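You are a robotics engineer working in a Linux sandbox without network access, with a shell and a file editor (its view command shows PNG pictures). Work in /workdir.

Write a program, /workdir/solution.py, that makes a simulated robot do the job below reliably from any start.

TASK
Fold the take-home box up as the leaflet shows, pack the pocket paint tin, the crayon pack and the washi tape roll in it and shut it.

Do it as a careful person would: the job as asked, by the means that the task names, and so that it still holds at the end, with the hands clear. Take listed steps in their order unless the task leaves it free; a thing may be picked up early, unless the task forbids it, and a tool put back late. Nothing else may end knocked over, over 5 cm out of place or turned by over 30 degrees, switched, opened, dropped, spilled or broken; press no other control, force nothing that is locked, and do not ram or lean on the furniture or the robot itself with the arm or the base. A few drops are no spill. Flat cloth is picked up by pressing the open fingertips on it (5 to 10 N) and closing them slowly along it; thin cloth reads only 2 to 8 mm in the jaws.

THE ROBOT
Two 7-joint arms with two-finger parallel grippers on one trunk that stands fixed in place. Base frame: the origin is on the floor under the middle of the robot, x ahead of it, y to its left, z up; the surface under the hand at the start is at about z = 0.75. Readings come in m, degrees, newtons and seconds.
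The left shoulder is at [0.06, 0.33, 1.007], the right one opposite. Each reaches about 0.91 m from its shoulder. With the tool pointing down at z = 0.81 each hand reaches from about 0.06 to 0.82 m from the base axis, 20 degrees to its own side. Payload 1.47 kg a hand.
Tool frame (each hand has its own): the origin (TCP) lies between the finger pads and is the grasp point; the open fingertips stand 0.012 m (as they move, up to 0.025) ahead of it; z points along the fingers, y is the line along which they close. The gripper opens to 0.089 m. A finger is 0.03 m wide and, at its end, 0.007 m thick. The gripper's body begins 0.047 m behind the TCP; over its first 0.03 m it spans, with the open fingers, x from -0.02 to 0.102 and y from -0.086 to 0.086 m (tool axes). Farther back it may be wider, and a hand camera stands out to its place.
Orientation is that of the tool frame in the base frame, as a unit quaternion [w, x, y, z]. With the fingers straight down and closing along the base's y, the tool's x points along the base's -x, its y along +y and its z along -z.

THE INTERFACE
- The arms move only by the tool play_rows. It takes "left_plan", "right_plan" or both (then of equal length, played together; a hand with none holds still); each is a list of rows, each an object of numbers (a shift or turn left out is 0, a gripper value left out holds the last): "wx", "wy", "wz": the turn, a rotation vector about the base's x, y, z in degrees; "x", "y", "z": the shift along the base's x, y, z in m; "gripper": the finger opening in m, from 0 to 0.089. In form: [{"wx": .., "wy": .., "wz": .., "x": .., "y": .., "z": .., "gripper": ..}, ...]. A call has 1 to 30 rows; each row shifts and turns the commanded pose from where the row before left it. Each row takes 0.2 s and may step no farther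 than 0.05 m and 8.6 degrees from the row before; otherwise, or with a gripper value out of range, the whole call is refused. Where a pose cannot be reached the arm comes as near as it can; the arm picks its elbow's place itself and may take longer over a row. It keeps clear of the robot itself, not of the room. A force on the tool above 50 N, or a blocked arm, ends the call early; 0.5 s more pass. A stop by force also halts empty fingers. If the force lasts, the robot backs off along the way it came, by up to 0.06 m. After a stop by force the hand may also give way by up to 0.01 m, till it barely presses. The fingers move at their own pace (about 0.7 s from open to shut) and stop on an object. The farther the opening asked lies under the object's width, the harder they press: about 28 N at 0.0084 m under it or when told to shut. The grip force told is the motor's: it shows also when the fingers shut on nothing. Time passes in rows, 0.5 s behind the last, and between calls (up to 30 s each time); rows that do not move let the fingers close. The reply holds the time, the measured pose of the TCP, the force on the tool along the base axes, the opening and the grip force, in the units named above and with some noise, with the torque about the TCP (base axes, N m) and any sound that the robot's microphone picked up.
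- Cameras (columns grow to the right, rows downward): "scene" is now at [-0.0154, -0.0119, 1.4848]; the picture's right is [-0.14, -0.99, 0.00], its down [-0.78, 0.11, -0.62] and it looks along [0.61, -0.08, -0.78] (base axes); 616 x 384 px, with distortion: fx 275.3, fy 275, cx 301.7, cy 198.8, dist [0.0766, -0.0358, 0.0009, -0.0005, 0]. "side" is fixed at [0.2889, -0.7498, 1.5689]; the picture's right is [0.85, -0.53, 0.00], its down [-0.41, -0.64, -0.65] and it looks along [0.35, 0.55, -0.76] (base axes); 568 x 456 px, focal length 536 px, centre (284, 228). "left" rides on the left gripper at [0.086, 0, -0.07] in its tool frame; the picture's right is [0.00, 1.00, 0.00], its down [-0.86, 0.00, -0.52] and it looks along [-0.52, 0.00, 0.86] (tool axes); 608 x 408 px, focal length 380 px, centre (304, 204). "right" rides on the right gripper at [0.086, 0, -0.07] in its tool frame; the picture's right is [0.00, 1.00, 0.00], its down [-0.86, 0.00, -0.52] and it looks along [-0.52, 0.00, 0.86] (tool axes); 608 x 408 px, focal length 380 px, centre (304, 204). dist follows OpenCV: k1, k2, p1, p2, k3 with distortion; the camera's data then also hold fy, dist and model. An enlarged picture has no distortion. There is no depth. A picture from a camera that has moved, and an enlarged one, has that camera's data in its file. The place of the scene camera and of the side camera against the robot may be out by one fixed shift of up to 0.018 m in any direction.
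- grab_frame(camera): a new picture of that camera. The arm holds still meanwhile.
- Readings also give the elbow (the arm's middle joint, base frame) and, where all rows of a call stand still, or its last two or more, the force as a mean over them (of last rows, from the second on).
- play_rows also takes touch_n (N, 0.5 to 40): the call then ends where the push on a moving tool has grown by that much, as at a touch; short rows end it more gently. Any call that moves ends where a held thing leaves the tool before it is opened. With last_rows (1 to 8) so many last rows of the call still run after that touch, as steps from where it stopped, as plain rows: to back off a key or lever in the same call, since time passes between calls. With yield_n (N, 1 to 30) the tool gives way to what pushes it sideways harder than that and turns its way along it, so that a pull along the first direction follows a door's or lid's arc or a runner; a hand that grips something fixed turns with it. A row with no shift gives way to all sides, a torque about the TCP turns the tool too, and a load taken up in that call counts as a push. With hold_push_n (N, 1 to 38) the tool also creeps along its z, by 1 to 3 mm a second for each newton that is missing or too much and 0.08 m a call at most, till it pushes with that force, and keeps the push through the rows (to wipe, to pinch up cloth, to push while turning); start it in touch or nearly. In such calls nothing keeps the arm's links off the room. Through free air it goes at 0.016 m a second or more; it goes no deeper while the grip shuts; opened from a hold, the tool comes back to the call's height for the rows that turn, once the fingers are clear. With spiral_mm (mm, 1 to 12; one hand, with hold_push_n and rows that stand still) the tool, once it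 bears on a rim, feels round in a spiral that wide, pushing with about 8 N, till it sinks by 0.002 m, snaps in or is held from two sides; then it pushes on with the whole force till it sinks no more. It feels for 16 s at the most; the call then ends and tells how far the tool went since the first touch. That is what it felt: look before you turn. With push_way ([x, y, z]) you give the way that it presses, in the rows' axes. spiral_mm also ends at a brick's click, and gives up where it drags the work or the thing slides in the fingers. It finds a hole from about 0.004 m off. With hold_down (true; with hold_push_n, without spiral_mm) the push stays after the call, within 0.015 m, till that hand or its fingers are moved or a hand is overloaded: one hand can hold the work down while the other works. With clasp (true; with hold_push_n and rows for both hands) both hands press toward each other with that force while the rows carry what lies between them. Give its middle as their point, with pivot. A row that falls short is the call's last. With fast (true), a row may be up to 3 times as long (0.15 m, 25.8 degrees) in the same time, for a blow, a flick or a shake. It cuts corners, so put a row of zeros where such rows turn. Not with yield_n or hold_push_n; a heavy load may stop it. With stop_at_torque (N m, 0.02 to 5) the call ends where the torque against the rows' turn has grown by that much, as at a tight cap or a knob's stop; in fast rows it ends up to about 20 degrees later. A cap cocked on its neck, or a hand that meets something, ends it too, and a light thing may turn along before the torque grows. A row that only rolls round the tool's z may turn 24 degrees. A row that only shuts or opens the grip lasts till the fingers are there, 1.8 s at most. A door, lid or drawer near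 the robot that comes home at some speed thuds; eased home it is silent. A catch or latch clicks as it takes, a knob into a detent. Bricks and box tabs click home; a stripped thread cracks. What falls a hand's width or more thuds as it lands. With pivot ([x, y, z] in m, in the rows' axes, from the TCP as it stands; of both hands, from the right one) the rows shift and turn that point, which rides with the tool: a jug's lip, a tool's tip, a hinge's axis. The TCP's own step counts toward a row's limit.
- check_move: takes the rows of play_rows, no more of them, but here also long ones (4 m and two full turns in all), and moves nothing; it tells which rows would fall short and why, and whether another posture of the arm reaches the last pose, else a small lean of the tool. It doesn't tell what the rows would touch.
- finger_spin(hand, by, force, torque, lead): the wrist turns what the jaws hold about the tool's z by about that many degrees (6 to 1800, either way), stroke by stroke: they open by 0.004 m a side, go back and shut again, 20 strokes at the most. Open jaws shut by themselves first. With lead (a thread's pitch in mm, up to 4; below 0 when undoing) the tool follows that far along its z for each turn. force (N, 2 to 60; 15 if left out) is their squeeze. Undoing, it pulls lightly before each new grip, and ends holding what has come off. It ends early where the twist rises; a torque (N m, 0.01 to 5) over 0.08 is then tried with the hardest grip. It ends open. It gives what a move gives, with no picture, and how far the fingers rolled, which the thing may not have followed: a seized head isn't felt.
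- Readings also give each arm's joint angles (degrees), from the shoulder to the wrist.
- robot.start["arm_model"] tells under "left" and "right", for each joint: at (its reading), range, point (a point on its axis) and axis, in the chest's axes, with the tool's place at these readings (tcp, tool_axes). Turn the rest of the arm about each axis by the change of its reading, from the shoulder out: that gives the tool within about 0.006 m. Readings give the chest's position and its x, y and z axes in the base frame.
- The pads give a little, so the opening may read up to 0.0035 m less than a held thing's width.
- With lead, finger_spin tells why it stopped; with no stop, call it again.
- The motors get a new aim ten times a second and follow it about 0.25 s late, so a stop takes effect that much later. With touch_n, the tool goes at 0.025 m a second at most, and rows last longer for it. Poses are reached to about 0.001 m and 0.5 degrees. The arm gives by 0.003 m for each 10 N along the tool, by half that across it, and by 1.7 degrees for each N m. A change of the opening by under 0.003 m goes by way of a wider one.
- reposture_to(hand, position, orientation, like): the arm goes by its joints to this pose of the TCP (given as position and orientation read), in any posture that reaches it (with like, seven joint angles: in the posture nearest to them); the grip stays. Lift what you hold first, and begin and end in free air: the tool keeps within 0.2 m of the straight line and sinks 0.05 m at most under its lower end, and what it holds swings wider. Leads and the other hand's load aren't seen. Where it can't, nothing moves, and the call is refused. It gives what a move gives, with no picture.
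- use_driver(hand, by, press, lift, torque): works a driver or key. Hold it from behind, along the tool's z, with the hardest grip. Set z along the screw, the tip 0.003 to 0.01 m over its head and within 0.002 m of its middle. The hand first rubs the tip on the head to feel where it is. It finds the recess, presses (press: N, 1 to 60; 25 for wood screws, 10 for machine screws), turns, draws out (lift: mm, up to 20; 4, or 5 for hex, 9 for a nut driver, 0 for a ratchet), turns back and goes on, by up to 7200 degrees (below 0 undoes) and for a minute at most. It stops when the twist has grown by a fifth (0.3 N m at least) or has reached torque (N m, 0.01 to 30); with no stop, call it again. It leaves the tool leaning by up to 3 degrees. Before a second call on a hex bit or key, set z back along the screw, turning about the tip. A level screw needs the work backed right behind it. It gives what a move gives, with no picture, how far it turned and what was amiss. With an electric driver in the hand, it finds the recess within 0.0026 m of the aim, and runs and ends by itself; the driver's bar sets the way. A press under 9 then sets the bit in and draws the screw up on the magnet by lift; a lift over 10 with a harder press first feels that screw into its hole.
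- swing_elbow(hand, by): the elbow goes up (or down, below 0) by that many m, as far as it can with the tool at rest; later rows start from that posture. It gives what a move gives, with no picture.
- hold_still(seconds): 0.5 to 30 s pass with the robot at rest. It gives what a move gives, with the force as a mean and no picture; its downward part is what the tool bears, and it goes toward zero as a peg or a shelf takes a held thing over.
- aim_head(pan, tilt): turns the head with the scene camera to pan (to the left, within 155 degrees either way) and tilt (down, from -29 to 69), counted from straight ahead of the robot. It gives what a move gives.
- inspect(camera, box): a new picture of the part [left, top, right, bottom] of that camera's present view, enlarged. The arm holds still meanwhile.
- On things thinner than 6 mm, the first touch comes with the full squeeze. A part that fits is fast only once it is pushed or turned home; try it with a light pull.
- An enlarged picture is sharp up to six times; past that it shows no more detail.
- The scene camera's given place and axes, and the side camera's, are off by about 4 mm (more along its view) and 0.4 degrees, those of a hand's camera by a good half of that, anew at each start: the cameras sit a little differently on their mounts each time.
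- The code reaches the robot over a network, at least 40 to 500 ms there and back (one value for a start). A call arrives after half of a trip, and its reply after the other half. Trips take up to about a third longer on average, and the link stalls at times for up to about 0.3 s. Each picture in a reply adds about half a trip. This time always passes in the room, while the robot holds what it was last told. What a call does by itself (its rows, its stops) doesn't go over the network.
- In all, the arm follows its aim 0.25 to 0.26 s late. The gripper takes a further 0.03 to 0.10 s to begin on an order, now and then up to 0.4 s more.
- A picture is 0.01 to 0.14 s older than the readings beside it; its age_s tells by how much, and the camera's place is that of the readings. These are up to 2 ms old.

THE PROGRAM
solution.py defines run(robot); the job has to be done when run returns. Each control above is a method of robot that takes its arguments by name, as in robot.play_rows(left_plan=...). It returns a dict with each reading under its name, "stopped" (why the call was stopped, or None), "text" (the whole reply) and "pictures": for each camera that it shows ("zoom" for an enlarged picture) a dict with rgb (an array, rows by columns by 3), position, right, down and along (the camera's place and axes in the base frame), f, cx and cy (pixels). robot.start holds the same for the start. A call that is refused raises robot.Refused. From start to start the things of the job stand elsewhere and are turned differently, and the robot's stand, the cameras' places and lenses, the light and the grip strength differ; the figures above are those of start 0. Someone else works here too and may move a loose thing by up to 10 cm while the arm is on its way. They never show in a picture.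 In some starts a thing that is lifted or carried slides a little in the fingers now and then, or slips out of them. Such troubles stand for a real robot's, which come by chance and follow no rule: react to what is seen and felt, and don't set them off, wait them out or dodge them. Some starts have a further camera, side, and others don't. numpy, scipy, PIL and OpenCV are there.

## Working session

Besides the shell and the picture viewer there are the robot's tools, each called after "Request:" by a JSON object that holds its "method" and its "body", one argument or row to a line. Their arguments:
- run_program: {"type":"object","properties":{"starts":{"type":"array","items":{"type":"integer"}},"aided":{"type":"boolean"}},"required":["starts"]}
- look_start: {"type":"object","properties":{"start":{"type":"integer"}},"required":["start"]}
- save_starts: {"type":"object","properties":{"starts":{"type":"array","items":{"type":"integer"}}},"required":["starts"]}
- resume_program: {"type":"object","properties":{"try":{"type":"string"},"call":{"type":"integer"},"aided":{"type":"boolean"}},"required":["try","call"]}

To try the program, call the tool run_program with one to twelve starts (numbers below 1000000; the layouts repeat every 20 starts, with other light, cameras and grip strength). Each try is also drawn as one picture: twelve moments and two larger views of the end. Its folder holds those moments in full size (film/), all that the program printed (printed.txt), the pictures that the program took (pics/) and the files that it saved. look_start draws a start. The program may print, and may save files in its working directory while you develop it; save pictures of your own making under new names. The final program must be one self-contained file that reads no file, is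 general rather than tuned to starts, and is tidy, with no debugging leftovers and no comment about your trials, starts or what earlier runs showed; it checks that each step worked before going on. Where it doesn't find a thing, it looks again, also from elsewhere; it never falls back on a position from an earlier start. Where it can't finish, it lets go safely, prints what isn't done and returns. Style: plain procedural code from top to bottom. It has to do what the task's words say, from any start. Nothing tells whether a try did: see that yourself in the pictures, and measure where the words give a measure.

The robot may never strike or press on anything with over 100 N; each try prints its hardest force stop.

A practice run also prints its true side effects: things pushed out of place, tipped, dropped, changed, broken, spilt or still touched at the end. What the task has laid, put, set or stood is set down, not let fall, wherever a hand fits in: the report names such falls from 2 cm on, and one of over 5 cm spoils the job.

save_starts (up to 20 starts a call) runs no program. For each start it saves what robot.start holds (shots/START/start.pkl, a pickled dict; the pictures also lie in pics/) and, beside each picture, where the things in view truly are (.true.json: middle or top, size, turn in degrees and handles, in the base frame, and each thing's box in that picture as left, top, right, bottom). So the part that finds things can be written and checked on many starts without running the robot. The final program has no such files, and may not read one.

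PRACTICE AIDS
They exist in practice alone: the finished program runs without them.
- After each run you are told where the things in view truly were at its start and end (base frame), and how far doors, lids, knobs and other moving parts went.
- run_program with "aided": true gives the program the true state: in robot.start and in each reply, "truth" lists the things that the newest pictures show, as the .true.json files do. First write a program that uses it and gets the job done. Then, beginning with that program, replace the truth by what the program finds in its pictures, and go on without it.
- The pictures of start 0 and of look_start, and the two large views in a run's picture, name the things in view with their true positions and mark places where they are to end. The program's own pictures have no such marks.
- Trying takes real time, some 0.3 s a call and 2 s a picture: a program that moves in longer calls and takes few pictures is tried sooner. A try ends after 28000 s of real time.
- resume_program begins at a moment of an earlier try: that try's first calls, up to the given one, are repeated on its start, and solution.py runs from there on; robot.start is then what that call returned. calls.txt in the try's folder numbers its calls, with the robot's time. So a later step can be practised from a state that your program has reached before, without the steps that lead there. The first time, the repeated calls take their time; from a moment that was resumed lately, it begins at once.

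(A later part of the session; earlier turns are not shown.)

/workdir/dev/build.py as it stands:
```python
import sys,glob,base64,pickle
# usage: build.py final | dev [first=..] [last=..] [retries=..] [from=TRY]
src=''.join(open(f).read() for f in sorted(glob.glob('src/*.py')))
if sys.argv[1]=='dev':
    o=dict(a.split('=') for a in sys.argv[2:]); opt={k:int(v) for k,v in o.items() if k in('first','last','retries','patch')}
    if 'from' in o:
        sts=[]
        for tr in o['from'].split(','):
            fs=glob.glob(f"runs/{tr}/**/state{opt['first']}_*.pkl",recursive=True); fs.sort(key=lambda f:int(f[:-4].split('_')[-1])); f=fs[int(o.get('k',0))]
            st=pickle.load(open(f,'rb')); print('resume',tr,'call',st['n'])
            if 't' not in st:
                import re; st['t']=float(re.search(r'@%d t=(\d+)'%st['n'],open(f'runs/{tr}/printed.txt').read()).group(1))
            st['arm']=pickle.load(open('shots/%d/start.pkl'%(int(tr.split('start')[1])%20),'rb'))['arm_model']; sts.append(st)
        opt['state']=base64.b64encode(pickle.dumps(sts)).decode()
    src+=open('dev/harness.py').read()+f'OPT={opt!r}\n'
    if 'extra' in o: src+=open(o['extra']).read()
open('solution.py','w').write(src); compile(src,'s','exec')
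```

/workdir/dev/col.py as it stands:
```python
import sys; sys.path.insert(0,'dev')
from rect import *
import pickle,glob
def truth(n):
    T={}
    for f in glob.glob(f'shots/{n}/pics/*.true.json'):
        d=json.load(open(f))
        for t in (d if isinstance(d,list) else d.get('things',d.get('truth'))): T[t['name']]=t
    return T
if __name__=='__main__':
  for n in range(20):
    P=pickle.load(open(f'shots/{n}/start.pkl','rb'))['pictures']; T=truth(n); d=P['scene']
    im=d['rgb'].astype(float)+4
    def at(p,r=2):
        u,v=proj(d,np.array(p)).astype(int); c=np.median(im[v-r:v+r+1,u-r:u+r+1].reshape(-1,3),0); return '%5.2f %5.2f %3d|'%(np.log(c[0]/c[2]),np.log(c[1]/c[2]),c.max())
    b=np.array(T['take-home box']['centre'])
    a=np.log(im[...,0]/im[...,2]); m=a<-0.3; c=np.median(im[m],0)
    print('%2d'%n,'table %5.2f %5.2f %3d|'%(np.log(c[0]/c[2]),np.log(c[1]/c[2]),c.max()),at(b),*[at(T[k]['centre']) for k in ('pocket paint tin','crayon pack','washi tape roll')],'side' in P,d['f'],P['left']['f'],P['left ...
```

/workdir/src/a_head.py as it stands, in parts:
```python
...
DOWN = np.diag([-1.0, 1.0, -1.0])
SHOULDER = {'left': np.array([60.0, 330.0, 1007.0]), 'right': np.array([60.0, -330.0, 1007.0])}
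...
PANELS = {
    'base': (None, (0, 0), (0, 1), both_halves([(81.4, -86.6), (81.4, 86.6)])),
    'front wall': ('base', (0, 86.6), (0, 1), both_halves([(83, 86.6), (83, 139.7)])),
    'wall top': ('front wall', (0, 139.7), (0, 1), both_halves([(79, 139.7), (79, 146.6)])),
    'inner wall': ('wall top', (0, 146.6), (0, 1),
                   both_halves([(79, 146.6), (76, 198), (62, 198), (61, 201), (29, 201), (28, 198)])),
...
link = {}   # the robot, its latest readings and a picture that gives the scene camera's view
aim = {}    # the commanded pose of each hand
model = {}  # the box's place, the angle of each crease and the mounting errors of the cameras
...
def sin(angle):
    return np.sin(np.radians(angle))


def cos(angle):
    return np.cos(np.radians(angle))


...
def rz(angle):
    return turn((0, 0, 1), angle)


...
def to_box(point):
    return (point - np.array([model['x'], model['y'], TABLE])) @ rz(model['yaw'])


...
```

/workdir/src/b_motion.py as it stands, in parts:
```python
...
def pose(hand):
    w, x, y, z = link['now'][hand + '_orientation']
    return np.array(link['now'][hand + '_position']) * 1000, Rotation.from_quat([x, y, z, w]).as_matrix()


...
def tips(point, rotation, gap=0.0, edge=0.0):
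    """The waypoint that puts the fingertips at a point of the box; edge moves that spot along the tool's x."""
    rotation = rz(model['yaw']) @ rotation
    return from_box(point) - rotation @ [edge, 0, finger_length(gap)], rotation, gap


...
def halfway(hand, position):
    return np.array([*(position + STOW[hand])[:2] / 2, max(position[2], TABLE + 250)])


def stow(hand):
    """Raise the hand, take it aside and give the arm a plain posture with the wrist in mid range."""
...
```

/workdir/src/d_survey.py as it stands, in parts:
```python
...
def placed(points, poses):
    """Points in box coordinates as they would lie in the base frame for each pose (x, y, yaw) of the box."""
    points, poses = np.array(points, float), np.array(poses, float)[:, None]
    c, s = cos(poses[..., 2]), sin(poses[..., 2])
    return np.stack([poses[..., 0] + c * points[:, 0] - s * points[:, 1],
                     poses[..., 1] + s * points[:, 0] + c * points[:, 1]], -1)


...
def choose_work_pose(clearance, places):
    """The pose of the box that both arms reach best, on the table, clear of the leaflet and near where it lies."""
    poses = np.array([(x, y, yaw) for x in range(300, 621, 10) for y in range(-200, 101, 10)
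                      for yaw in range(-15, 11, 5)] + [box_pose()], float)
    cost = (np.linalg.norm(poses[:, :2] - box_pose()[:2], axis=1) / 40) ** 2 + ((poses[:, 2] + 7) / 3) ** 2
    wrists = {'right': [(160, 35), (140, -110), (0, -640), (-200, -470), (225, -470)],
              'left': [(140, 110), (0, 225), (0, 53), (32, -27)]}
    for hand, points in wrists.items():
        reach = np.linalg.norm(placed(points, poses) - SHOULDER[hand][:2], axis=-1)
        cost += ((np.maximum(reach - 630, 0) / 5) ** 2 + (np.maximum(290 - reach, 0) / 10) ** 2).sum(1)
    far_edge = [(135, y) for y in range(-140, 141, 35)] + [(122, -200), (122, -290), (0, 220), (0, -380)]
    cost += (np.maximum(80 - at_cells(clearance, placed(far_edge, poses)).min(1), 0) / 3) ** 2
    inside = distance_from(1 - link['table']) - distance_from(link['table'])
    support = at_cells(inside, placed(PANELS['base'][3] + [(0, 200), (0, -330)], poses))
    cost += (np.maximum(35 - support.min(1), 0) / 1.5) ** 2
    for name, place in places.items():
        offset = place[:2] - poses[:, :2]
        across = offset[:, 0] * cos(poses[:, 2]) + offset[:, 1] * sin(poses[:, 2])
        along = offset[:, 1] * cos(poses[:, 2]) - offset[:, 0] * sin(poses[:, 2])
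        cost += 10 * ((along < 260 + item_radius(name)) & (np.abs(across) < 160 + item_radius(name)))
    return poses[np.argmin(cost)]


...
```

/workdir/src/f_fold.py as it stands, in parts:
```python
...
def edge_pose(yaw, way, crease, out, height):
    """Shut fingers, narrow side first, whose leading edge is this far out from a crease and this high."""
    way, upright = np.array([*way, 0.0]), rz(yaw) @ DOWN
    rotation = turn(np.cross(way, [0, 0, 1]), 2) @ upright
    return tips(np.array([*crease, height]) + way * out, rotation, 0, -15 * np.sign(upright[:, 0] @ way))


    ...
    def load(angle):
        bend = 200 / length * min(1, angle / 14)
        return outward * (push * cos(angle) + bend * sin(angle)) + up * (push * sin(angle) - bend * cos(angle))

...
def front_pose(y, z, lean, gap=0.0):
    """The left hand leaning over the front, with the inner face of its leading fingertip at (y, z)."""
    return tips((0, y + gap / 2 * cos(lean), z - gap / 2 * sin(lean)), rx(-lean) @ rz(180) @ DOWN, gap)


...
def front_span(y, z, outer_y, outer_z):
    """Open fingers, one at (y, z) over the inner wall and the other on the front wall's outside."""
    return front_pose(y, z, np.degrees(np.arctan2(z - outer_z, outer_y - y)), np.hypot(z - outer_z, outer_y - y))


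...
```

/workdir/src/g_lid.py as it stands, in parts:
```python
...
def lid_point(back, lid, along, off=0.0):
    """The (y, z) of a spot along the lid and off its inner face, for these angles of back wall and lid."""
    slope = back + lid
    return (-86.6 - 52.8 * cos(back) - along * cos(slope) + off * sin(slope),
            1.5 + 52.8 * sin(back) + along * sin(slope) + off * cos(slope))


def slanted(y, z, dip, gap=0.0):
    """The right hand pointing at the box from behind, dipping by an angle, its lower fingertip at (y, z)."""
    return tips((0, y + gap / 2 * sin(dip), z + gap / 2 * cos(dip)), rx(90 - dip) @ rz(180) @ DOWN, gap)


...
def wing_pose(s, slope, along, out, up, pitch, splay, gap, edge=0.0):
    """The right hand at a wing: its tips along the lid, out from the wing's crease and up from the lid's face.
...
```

```bash
cd /workdir; python - <<'E'
s=open('src/d_survey.py').read()
s=s.replace("wrists = {'right': [(160, 35), (140, -110), (0, -640), (-200, -470), (225, -470)],","wrists = {'right': [(160, 35), (140, -110), (-145, -105), (0, -640), (-225, -470), (225, -470)],")
open('src/d_survey.py','w').write(s)
E
python dev/o4.py; dev/tr 062_start7 286 296 | cut -c1-200; grep -A3 "^294" runs/062_start7/stops.txt | cut -c1-600
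```

```text
0 [ 626. -220.    1.] [520. -50.  -5.] ['cray', 'pain', 'tape'] 0.1
1 [ 473. -179.  -39.] [ 450. -110.   -5.] ['cray', 'pain', 'tape'] 0.1
2 [ 533. -229.   16.] [520. -50.  -5.] ['cray', 'pain', 'tape'] 0.1
3 [ 555. -304.    1.] [ 450. -110.   -5.] ['cray', 'pain', 'tape'] 0.1
4 [ 510. -161.   19.] [480. -80.  -5.] ['cray', 'pain', 'tape'] 0.1
5 [ 506. -105.    8.] [ 450. -110.   -5.] ['pain', 'cray', 'tape'] 0.1
6 [329.  -9.  -3.] [ 350. -100.  -10.] [] 0.1
7 [ 469. -135.  -16.] [ 450. -110.   -5.] ['tape'] 0.1
8 [ 521. -175.   -5.] [480. -80.  -5.] ['cray', 'tape'] 0.1
9 [ 473. -188.   -8.] [480. -80.  -5.] ['cray', 'tape'] 0.1
10 [ 516. -171.  -25.] [470. -10.   0.] ['pain'] 0.1
11 [ 430. -298.   11.] [ 440. -120.   -5.] ['pain', 'cray', 'tape'] 0.1
12 [453. -82.  14.] [ 450. -110.   -5.] [] 0.0
13 [ 565. -163.   10.] [480. -80.  -5.] ['cray', 'pain'] 0.1
14 [ 447. -215.  -16.] [430. -90.   0.] ['cray', 'pain', 'tape'] 0.1
15 [ 534. -188.    4.] [480. -80.  -5.] ['pain', 'tape'] 0.1
16 [397. -87. -22.] [420. -80.   0.] ['tape'] 0.1
17 [426. -91.   4.] [400. -60.   5.] ['cray', 'tape'] 0.1
18 [437.  -2.   1.] [370. -80.   0.] ['tape', 'cray'] 0.1
there is no room to put the paint tin aside
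19 [ 582. -269.  -15.] [500.  10.   0.] [] 0.1
286 fold_wing:1116 R[-67.7 -174.6 137.8] F[1 1 -0] g3.9/15 L[-3.4 -20.3 6.9] F[-2 0 30] g61.4/11 bk=37 lid=18 wN=112
287 fold_wing:1116 R[-62.6 -177.3 137 ] F[2 -1 -1] g4.1/14 L[-3.4 -20.3 6.9] F[-2 1 31] g61.4/11 bk=39 lid=15 wN=128
288 fold_wing:1118 R[-84.3 -210.1 108.8] F[3 -4 1] g3.4/14 L[-3.4 -20.3 7 ] F[-2 -0 30] g62.2/11 bk=27 lid=9 wN=71
289 fold_wing:1119 R[-84.7 -208.7 107.5] F[-0 0 -0] g30.1/0 L[-3.4 -20.3 6.9] F[-2 0 31] g61.8/11 wN=64
290 fold_wing:1120 R[-119.9 -227.7 147.4] F[1 0 0] g37.8/0 L[-3.3 -20.3 6.9] F[-1 -0 31] g61.8/11
292 fold_wing:1127 R[-97 -225.4 75.8] F[-0 -1 1] g37.8/0 L[-2.9 -20.1 6.9] F[-2 1 30] g61.8/10
293 fold_wing:1128 R[-96.7 -182.3 122.8] F[0 -0 -0] g37.8/0 L[-2.8 -20.1 6.9] F[-1 -1 30] g61.8/11 bk=38 wN=66
294 fold_wing:1129 R[-60.4 -175.3 128 ] F[-4 0 -0] g35.6/2 L[-2.4 -20.3 6.9] F[-1 -0 29] g61.8/11 bk=40 lid=14 wN=130
295 let_go.grip:188 L[-3.1 -16.7 4.8] F[5 -5 16] g84.2/5grep: runs/062_start7/stops.txt: No such file or directory
```

View /workdir/pics/m.png

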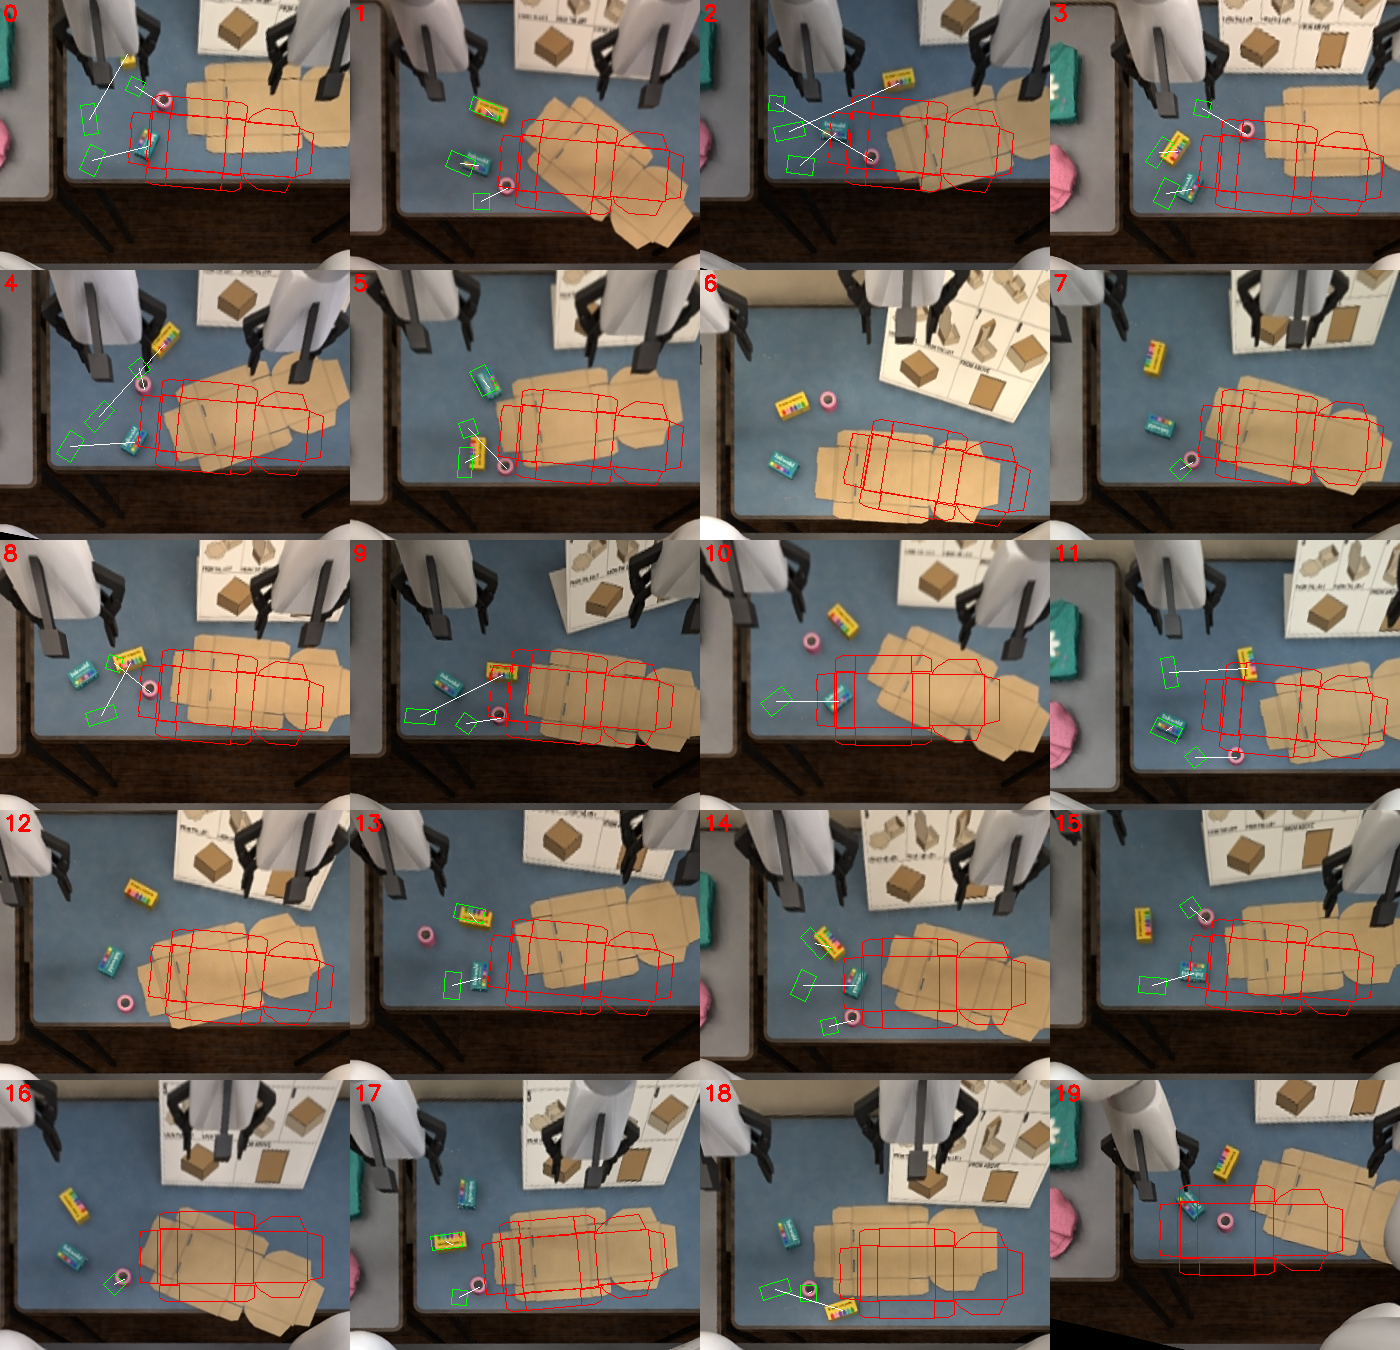

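```bash
cd /workdir; cat > dev/e9.py <<'E'

import time
def paths():
    P={}
    ed=lambda s,x,h,y=-40: edge_pose(180,(s,0),(0,y),x,h)
    def fin(s,e,x,y,gap,z=22): return tips((s*(x+gap/2),e*y,z),rz(90*e)@DOWN,gap)
    def at(slope,dip,gap,radius=236): return slanted(*lid_point(slope,0,radius-52.8,-2),dip,gap)
    rest=33
    def wing(s):
        def fork(angle,splay,gap,slope=rest,along=161,radius=22,up=0): return wing_pose(s,slope,along,radius*cos(angle),radius*sin(angle)+up,angle,splay,gap)
        def jaws(out,up,pitch,splay,gap,slope=rest,along=160): return wing_pose(s,slope,along,out-gap/2*sin(pitch),up+gap/2*cos(pitch),pitch,splay,gap,15)
        return [fork(0,12,70,along=240,radius=32,up=90),fork(0,12,70,along=230,radius=32),fork(0,15,5),*[fork(a,min(45,15+a/3),5,min(50,rest+a/2.5)) for a in (30,60,90,130)],fork(72,40,5),fork(72,40,30,along=210,radius=80),jaws(35,20,20,10,38,along=200),jaws(30,-30,-25,10,38,along=170),jaws(-3,-2,-25,15,38,rest+15),jaws(-36,-2,0,30,35,rest+15),jaws(-36,-2,0,30,70,rest+3),jaws(15,-6,0,15,70,along=260)]
    P['nside']=('right',[ed(-1,146,90,35),ed(-1,143,3,35),ed(-1,147,3),ed(-1,18,21)])
    P['near']=('right',[tips((0,-190,130),rz(-90)@DOWN,50),fin(-1,-1,140,105,10,110),fin(-1,-1,140,105,10),fin(-1,-1,60,122,50),fin(-1,-1,43,53,60)])
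    P['back']=('right',[edge_pose(-90,(0,-1),(0,0),356,90),edge_pose(-90,(0,-1),(0,0),356,0),slanted(-420,110,45,75),slanted(-410,6,45,75),slanted(-325,6,45,75),at(40,45,75),at(92,93,0,251)])
    P['nwing']=('right',wing(-1)); P['fwing']=('right',wing(1))
    P['nfear']=('left',[tips((0,190,130),rz(90)@DOWN,50),fin(-1,1,140,105,10,110),fin(-1,1,140,105,10),fin(-1,1,60,122,50),fin(-1,1,43,53,60)])
    P['front']=('left',[edge_pose(90,(0,1),(0,0),208,90),edge_pose(90,(0,1),(0,0),208,0),front_pose(170,75,50,46),front_span(61,73,88.5,35),front_span(54,6,88,6)])
    return P
def run(robot):
    link.update(robot=robot,now=robot.start); aim.update({h:pose(h) for h in SHOULDER}); model.update({n:0.0 for n in PANELS},x=500.,y=-100.,yaw=0.)
    for h in aim: stow(h)
    out=[]
    for yaw in (-15,0,15):
      for x in (320,360,400,440,480):
        for y in (-170,-110,-50,10,70):
            model.update(x=x,y=y,yaw=yaw)
            for k,(h,W) in paths().items():
                if k in('nside','near','nfear') and (x>440 or yaw==15 and k!='near'): continue
                if k in('front','fwing','back') and x not in(320,400,480): continue
                W=[(halfway(h,W[0][0]),W[0][1],0)]+W; p,R=aim[h]; rows=[]
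                for g,G,_ in W:
                    rows.append(dict(zip(('x','y','z','wx','wy','wz'),map(float,[*(g-p)/1000,*Rotation.from_matrix(G@R.T).as_rotvec(degrees=True)])))); p,R=g,G
                try: t=robot.check_move(**{h+'_plan':rows})['text']
                except robot.Refused as e: t='REF '+str(e)
                out.append((k,x,y,yaw,t,[(g-271*G[:,2]+24*G[:,2]) for g,G,_ in W]))
      pickle.dump(out,open('reach.pkl','wb'))
    print(len(out)); print(out[0][4][:600]); print(out[-1][4][:300])
E
python dev/build.py dev extra=dev/e9.py
```

```text
(no output)
```

Request:
{"method": "run_program", "body": {
  "starts": [6]
}}

```text
start 6: the program ran to its end; ended at 43 s after 358 calls; force stops 0; side effects: none; picture: runs/067_start6/film.png
truly, at the start (base frame, m): take-home box middle [0.329, -0.009, 0.751], turned 177.0 degrees; pocket paint tin middle [0.358, 0.286, 0.759], turned -119.0 degrees; take-home box inside top [0.329, -0.011, 0.753], turned 177.0 degrees; crayon pack middle [0.534, 0.259, 0.759], turned -67.0 degrees; washi tape roll middle [0.545, 0.153, 0.759], turned 142.0 degrees; take-home box inner wall middle [0.339, 0.163, 0.751], turned to -0.0 degrees (shut 90.0, open 0.0); take-home box wall top middle [0.337, 0.134, 0.751], turned to -0.0 degrees (shut 90.0, open 0.0); take-home box left front ear middle [0.443, 0.097, 0.751], turned to -0.0 degrees (shut 90.0, open 0.0); take-home box left side middle [0.437, -0.015, 0.751], turned to -0.0 degrees (shut 90.0, open 0.0); take-home box front wall middle [0.336, 0.104, 0.751], turned to -0.0 degrees (shut 90.0, open 0.0); take-home box left back ear middle [0.43, -0.128, 0.751], turned to 0.0 degrees (shut 90.0, open 0.0); take-home box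 back wall middle [0.322, -0.122, 0.751], turned to -0.0 degrees (shut 90.0, open 0.0); take-home box right side middle [0.221, -0.002, 0.751], turned to -0.0 degrees (shut 90.0, open 0.0); take-home box right front ear middle [0.228, 0.11, 0.751], turned to -0.0 degrees (shut 90.0, open 0.0); take-home box right back ear middle [0.214, -0.115, 0.751], turned to 0.0 degrees (shut 90.0, open 0.0); take-home box left lid wing middle [0.413, -0.239, 0.751], turned to 0.0 degrees (shut 90.0, open 0.0)
truly, at the end (base frame, m): take-home box middle [0.329, -0.009, 0.751], turned 177.0 degrees; pocket paint tin middle [0.358, 0.286, 0.759], turned -119.0 degrees; take-home box inside top [0.329, -0.011, 0.753], turned 177.0 degrees; crayon pack middle [0.534, 0.259, 0.759], turned -67.0 degrees; washi tape roll middle [0.545, 0.153, 0.759], turned 142.0 degrees; take-home box lid flap middle [0.309, -0.333, 0.751], turned to 0.0 degrees (shut 90.0, open 0.0); take-home box inner wall middle [0.339, 0.163, 0.751], turned to -0.0 degrees (shut 90.0, open 0.0); take-home box lid middle [0.316, -0.23, 0.751], turned to 0.0 degrees (shut 90.0, open 0.0); take-home box left lid wing middle [0.413, -0.239, 0.751], turned to 0.0 degrees (shut 90.0, open 0.0); take-home box right lid wing middle [0.218, -0.227, 0.751], turned to 0.0 degrees (shut 90.0, open 0.0); take-home box wall top middle [0.337, 0.134, 0.751], turned to -0.0 degrees (shut 90.0, open 0.0); take-home box front wall middle [0.336, 0.104, 0.751], turned to -0.0 degrees (shut 90.0, open 0.0); folded painting t-shirt middle [0.589, 0.675, 0.781], turned -89.0 degrees; take-home box right front ear middle [0.228, 0.11, 0.751], turned to -0.0 degrees (shut 90.0, open 0.0)
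truly, parts that move: take-home box inner wall turns from 90 (shut) to 0 (open) degrees: -0 at the start, -0 to -0 on the way, -0 at the end; take-home box wall top turns from 90 (shut) to 0 (open) degrees: -0 at the start, -0 to -0 on the way, -0 at the end; take-home box left front ear turns from 90 (shut) to 0 (open) degrees: -0 at the start, -0 to -0 on the way, -0 at the end; take-home box left side turns from 90 (shut) to 0 (open) degrees: -0 at the start, -0 to -0 on the way, -0 at the end; take-home box front wall turns from 90 (shut) to 0 (open) degrees: -0 at the start, -0 to -0 on the way, -0 at the end; take-home box left back ear turns from 90 (shut) to 0 (open) degrees: 0 at the start, 0 to 0 on the way, 0 at the end; take-home box back wall turns from 90 (shut) to 0 (open) degrees: -0 at the start, -0 to -0 on the way, -0 at the end; take-home box right side turns from 90 (shut) to 0 (open) degrees: -0 at the start, -0 to -0 on the way, -0 at the end
350
every row is in reach
every row is in reach
```

```bash
cd /workdir; python - <<'E'
import pickle,re,numpy as np,collections
o=pickle.load(open('runs/067_start6/reach.pkl','rb'))
D=collections.defaultdict(dict)
for k,x,y,yaw,t,W in o:
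    sh=[float(a)*1000 for a in re.findall(r'short by ([\d.]+) m',t)]
    D[k,yaw][x,y]='  .  ' if 'every row' in t else (f"{max(sh):3.0f}" if sh else ' ??')+('b' if 'body' in t else 'j' if 'joint' in t else 'f')+' '
for k in dict.fromkeys(k for k,_ in D):
    print(k,'  (cols y=-170,-110,-50,10,70 | yaw -15,0,15)')
    for x in (320,360,400,440,480):
        l=' | '.join(''.join(D[k,yaw].get((x,y),'     ') for y in (-170,-110,-50,10,70)) for yaw in (-15,0,15))
        if l.strip(' |'): print(x,l)
print([t for k,x,y,yaw,t,W in o if k=='nwing' and (x,y,yaw)==(360,-110,0)])
E
```

```text
nside   (cols y=-170,-110,-50,10,70 | yaw -15,0,15)
320   .    .    .    .    .   |  15j   .    .    .    .   |                          
360   .    .    .    .    .   |   .    .    .    .    .   |                          
400   .    .    .    .    .   |   .    .    .    .    .   |                          
440   .    .    .    .    .   |   .    .    .    .    .   |                          
near   (cols y=-170,-110,-50,10,70 | yaw -15,0,15)
320  50j   .    .    .    .   |  54j   .    .    .    .   |  30j   .    .    .    .  
360   .    .    .    .    .   |   .    .    .    .    .   |   .    .    .    .    .  
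400   .    .    .    .    .   |   .    .    .    .    .   |   .    .    .    .    .  
440   .    .    .    .    .   |   .    .    .    .    .   |   .    .    .    .    .  
back   (cols y=-170,-110,-50,10,70 | yaw -15,0,15)
320   .    .    .   20j  51j  |   .    .    .    .    .   |   .    .    .    .    .  
400   .    .    .    .    .   |   .    .    .    .    .   |   .    .    .    .    .  
480   .    .    .    .    .   |   .    .    .    .    .   |   .    .    .    .    .  
nwing   (cols y=-170,-110,-50,10,70 | yaw -15,0,15)
320  51b  43b  84b 132b 162b  |   .   17j  45j  40j  43b  |   .    .    .    9b  32b 
360  33b  15b  62b  83b 143b  |   .    6j  38j  15b  25b  |   .    .    .    .    .  
400  24j  52j  13j  67b 117b  |   .    .   16j  49b  40b  |   .    .    .    .    .  
440  14j  48j  49j  56b  91b  |   .    .    .    .    .   |   .    .    .    .    .  
480   .   37b   5j   8j  47j  |   .    .    .    .    .   |   .    .    .    .    .  
fwing   (cols y=-170,-110,-50,10,70 | yaw -15,0,15)
320   .    .    .    .    .   |   .    .    .    .    .   |   .    .    .    .    .  
400   .    .    .    .    .   |   .    .    .    .    .   |   .    .    .    .    .  
480   .    .    .    .    .   |   .    .    .    .    .   |  62f  33f   8f  72f  51f 
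nfear   (cols y=-170,-110,-50,10,70 | yaw -15,0,15)
320   .    .    .    .    .   |   .    .    .    .    .   |                          
360   .    .    .    .    .   |   .    .    .    .    .   |                          
400   .    .    .    .    .   |   .    .    .    .    .   |                          
440   .    .    .    .    .   |   .    .    .    .    .   |                          
front   (cols y=-170,-110,-50,10,70 | yaw -15,0,15)
320   .    .    .    .    .   |   .    .    .    .    .   |   .    .    2b 103b   .  
400   .    .    .    .    .   |   .    .    .    .    .   |   .    .    .    .    .  
480   .    .    .    .    .   |   .    .    .    .    .   |   .    .    .    .    .  
['right hand would fall short: row 5, 6, 7, 14 (row 5: joint 2, 4 at its end (1 is at the shoulder); short by 0.006 m and 4.0 degrees; another posture of the arm reaches the last pose)']
```

```bash
cd /workdir; cat > dev/o10.py <<'E'
exec(open('dev/off.py').read())
o=pickle.load(open('runs/067_start6/reach.pkl','rb'))
S=SHOULDER['right']
for key in ('nwing','near','nside'):
    R=[(x,y,yaw,'every row' in t) for k,x,y,yaw,t,W in o if k==key]; P=np.array([r[:3] for r in R],float); ok=np.array([r[3] for r in R])
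    best=[]
    for px in range(-300,101,25):
      for py in range(-600,101,25):
        q=placed([(px,py)],P)[:,0]
        for cx in (60,-100,-300,-1000):
          for cy in (-330,-250,-150):
            d=np.linalg.norm(q-[cx,cy],axis=1); thr=d[~ok].max(); best.append(((d[ok]<=thr).sum(),px,py,cx,cy,round(thr)))
    best.sort(); print(key,ok.sum(),len(ok),best[:4],[b for b in best if b[3:5]==(60,-330)][:3])
for key in ('fwing','back','front','nfear'):
    h='left' if key in('front','nfear') else 'right'
    for k,x,y,yaw,t,W in o:
        if k==key and y==-110 and x>=400:
            d=np.linalg.norm(np.array(W[1:])-SHOULDER[h],axis=1); i=d.argmax()+1; model.update(x=x,y=y,yaw=yaw); print(k,x,y,yaw,'ok' if 'every' in t else 'NO',round(d.max()),to_box(W[i]).round())
E
python dev/o10.py
```

```text
nwing 38 75 [(np.int64(0), -300, -300, -100, -250, 238), (np.int64(0), -275, -300, -100, -250, 258), (np.int64(0), -250, -325, -100, -250, 288), (np.int64(0), -250, -300, -100, -250, 278)] [(np.int64(0), -200, -350, 60, -330, 177), (np.int64(0), -175, -375, 60, -330, 200), (np.int64(0), -175, -350, 60, -330, 193)]
near 57 60 [(np.int64(0), -275, -100, -100, -330, 186), (np.int64(0), -275, -75, -300, -330, 374), (np.int64(0), -250, -100, -100, -330, 204), (np.int64(0), -225, -100, -100, -330, 229)] [(np.int64(0), -200, -125, 60, -330, 100), (np.int64(0), -175, -125, 60, -330, 123), (np.int64(0), -175, -100, 60, -330, 127)]
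nside 39 40 [(np.int64(0), -300, -150, -100, -330, 120), (np.int64(0), -300, -125, -100, -330, 125), (np.int64(0), -300, -100, -300, -330, 326), (np.int64(0), -300, -100, -100, -330, 134)] [(np.int64(0), -275, -175, 60, -330, 21), (np.int64(0), -275, -150, 60, -330, 18), (np.int64(0), -275, -125, 60, -330, 38)]
fwing 400 -110 -15 ok 492 [ 175. -501.  305.]
fwing 480 -110 -15 ok 556 [ 175. -501.  305.]
fwing 400 -110 0 ok 589 [ 175. -501.  305.]
fwing 480 -110 0 ok 660 [ 175. -501.  305.]
fwing 400 -110 15 ok 677 [ 175. -501.  305.]
fwing 480 -110 15 NO 753 [ 175. -501.  305.]
back 400 -110 -15 ok 447 [  0. -66. 523.]
back 480 -110 -15 ok 508 [  0. -66. 523.]
back 400 -110 0 ok 500 [   0. -580.  323.]
back 480 -110 0 ok 557 [   0. -580.  323.]
back 400 -110 15 ok 600 [  -0. -580.  323.]
back 480 -110 15 ok 667 [  -0. -580.  323.]
front 400 -110 -15 ok 517 [ -0.  71. 277.]
front 480 -110 -15 ok 575 [ -0.  71. 277.]
front 400 -110 0 ok 502 [  0.  71. 277.]
front 480 -110 0 ok 559 [  0.  71. 277.]
front 400 -110 15 ok 492 [  0.  71. 277.]
front 480 -110 15 ok 547 [  0.  71. 277.]
nfear 400 -110 -15 ok 487 [  0. 190. 400.]
nfear 440 -110 -15 ok 520 [  0. 190. 400.]
nfear 400 -110 0 ok 471 [-73.  53. 290.]
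nfear 440 -110 0 ok 495 [-73.  53. 290.]
```

```bash
cd /workdir; cat dev/rl.py; sed -n 1,30p runs/062_start6/printed.txt | cut -c1-160; ls runs/062_start6/*.pkl | head -20
```

```text
exec(open('dev/off.py').read())
# replay looks: rl.py run:n ...
ims=[]
for a in sys.argv[1:]:
    r,n=a.split(':'); d=pickle.load(open(glob.glob(f'runs/{r}/look{int(n):04d}.pkl')[0],'rb')); model.update(d['model']); sh=sort_colours(d['shot'],'scene')
    sc=[round(likeness(sh,{**model,**g})) for g in d['guesses']]; ok=fit_box(sh,d['guesses'])
    print(a,ok,{k:(round(model[k]),d['truth'].get(k)) for k in d['guesses'][0]},np.array(sc)-max(sc) if len(sc)<30 else ''); ims.append(draw(sh))
ims=[cv2.resize(i,(680,424)) for i in ims]
if len(ims)%2: ims.append(ims[0]*0)
Image.fromarray(np.vstack([np.hstack(ims[i:i+2]) for i in range(0,len(ims),2)])).save('pics/m.png')
#0 find the blank @0 t=0
#1 make room @25 t=42
  work [ 300. -140.    0.]
#2 fold the near side @29 t=42
  L30 (329,-10,-3.7) e(-0.6,-0.7,-0.3)
  L36 (329,-10,-3.7) e(-0.4,-1.0,-0.3)
  L48 (323,-10,-3.5) e(-6.2,-1.5,-0.3) sN=20/20
Could not fold the near side: the box does not look as it should.
  L59 (328,-9,-3.4) e(-0.2,-1.4,-0.3) sN=0
#2 fold the near side @59 t=84
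  L60 (328,-9,-3.4) e(-0.2,-1.2,-0.3)
  L66 (328,-10,-3.4) e(-0.1,-0.5,-0.3) sN=0/20 !sN=0/20
  L80 (322,-10,-3.4) e(-5.8,-1.2,-0.4) sN=26/26
Could not fold the near side: the box does not look as it should.
  L91 (327,-9,-3.2) e(-0.4,-0.7,-0.3)
#2 fold the near side @91 t=127
  L92 (327,-9,-3.2) e(-0.3,-0.7,-0.3)
  L98 (327,-9,-3.2) e(-0.0,-0.8,-0.3)
  L109 (328,-9,-2.8) e(-0.2,-0.9,-0.2) sN=80/82 efN=-33/-33 ebN=-33/-33
#3 slide the box within reach @109 t=159
  L115 (327,-8,-2.7) e(-0.5,-0.7,-0.3)
  L126 (301,-140,-0.5) e(-0.5,-0.3,-0.2)
#4 fold the far side @126 t=184
  L127 (301,-140,-0.5) e(-0.6,-0.4,-0.2)
  L132 (301,-141,-0.6) e(-0.6,-0.9,-0.3)
  L141 (301,-141,-0.8) e(-0.3,-1.3,-0.2) sF=16/19
  L151 (301,-141,-0.8) e(-0.7,-0.7,-0.2) sF=83/82 efF=-34/-33 ebF=-33/-33
#5 fold the back ears @151 t=226
  L154 (301,-141,-0.8) e(-0.7,-0.7,-0.3)
  >> 156 right hand out of reach, approached as far as the arm can: row 7 (row 7: joint 2, 4 at its end (1 is at the shoulder); short by 0.024 m and 0.0 degrees
runs/062_start6/look0030.pkl
runs/062_start6/look0036.pkl
runs/062_start6/look0045.pkl
runs/062_start6/look0047.pkl
runs/062_start6/look0059.pkl
runs/062_start6/look0060.pkl
runs/062_start6/look0066.pkl
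runs/062_start6/look0077.pkl
runs/062_start6/look0079.pkl
runs/062_start6/look0091.pkl
runs/062_start6/look0092.pkl
runs/062_start6/look0098.pkl
runs/062_start6/look0109.pkl
runs/062_start6/look0115.pkl
runs/062_start6/look0126.pkl
runs/062_start6/look0127.pkl
runs/062_start6/look0132.pkl
runs/062_start6/look0141.pkl
runs/062_start6/look0151.pkl
runs/062_start6/look0154.pkl
```

```bash
cd /workdir; python dev/rl.py 062_start6:45 062_start6:59
```

```text
062_start6:45 False {'near side': (20, 19.5)} [ -856  -890 -1018 -1091 -1277     0 -1871 -3608 -4140 -4735 -4991 -5289 -5783]
062_start6:59 True {'near side': (0, None), 'near back ear': (0, None), 'near front ear': (0, 0.0)} [     0   -459  -1087  -1707  -1229  -1001  -6158  -9903 -11425 -12691 -14577 -15657 -17574 -18962 -17820 -17339 -17777 -18145 -17284 -17459]
```

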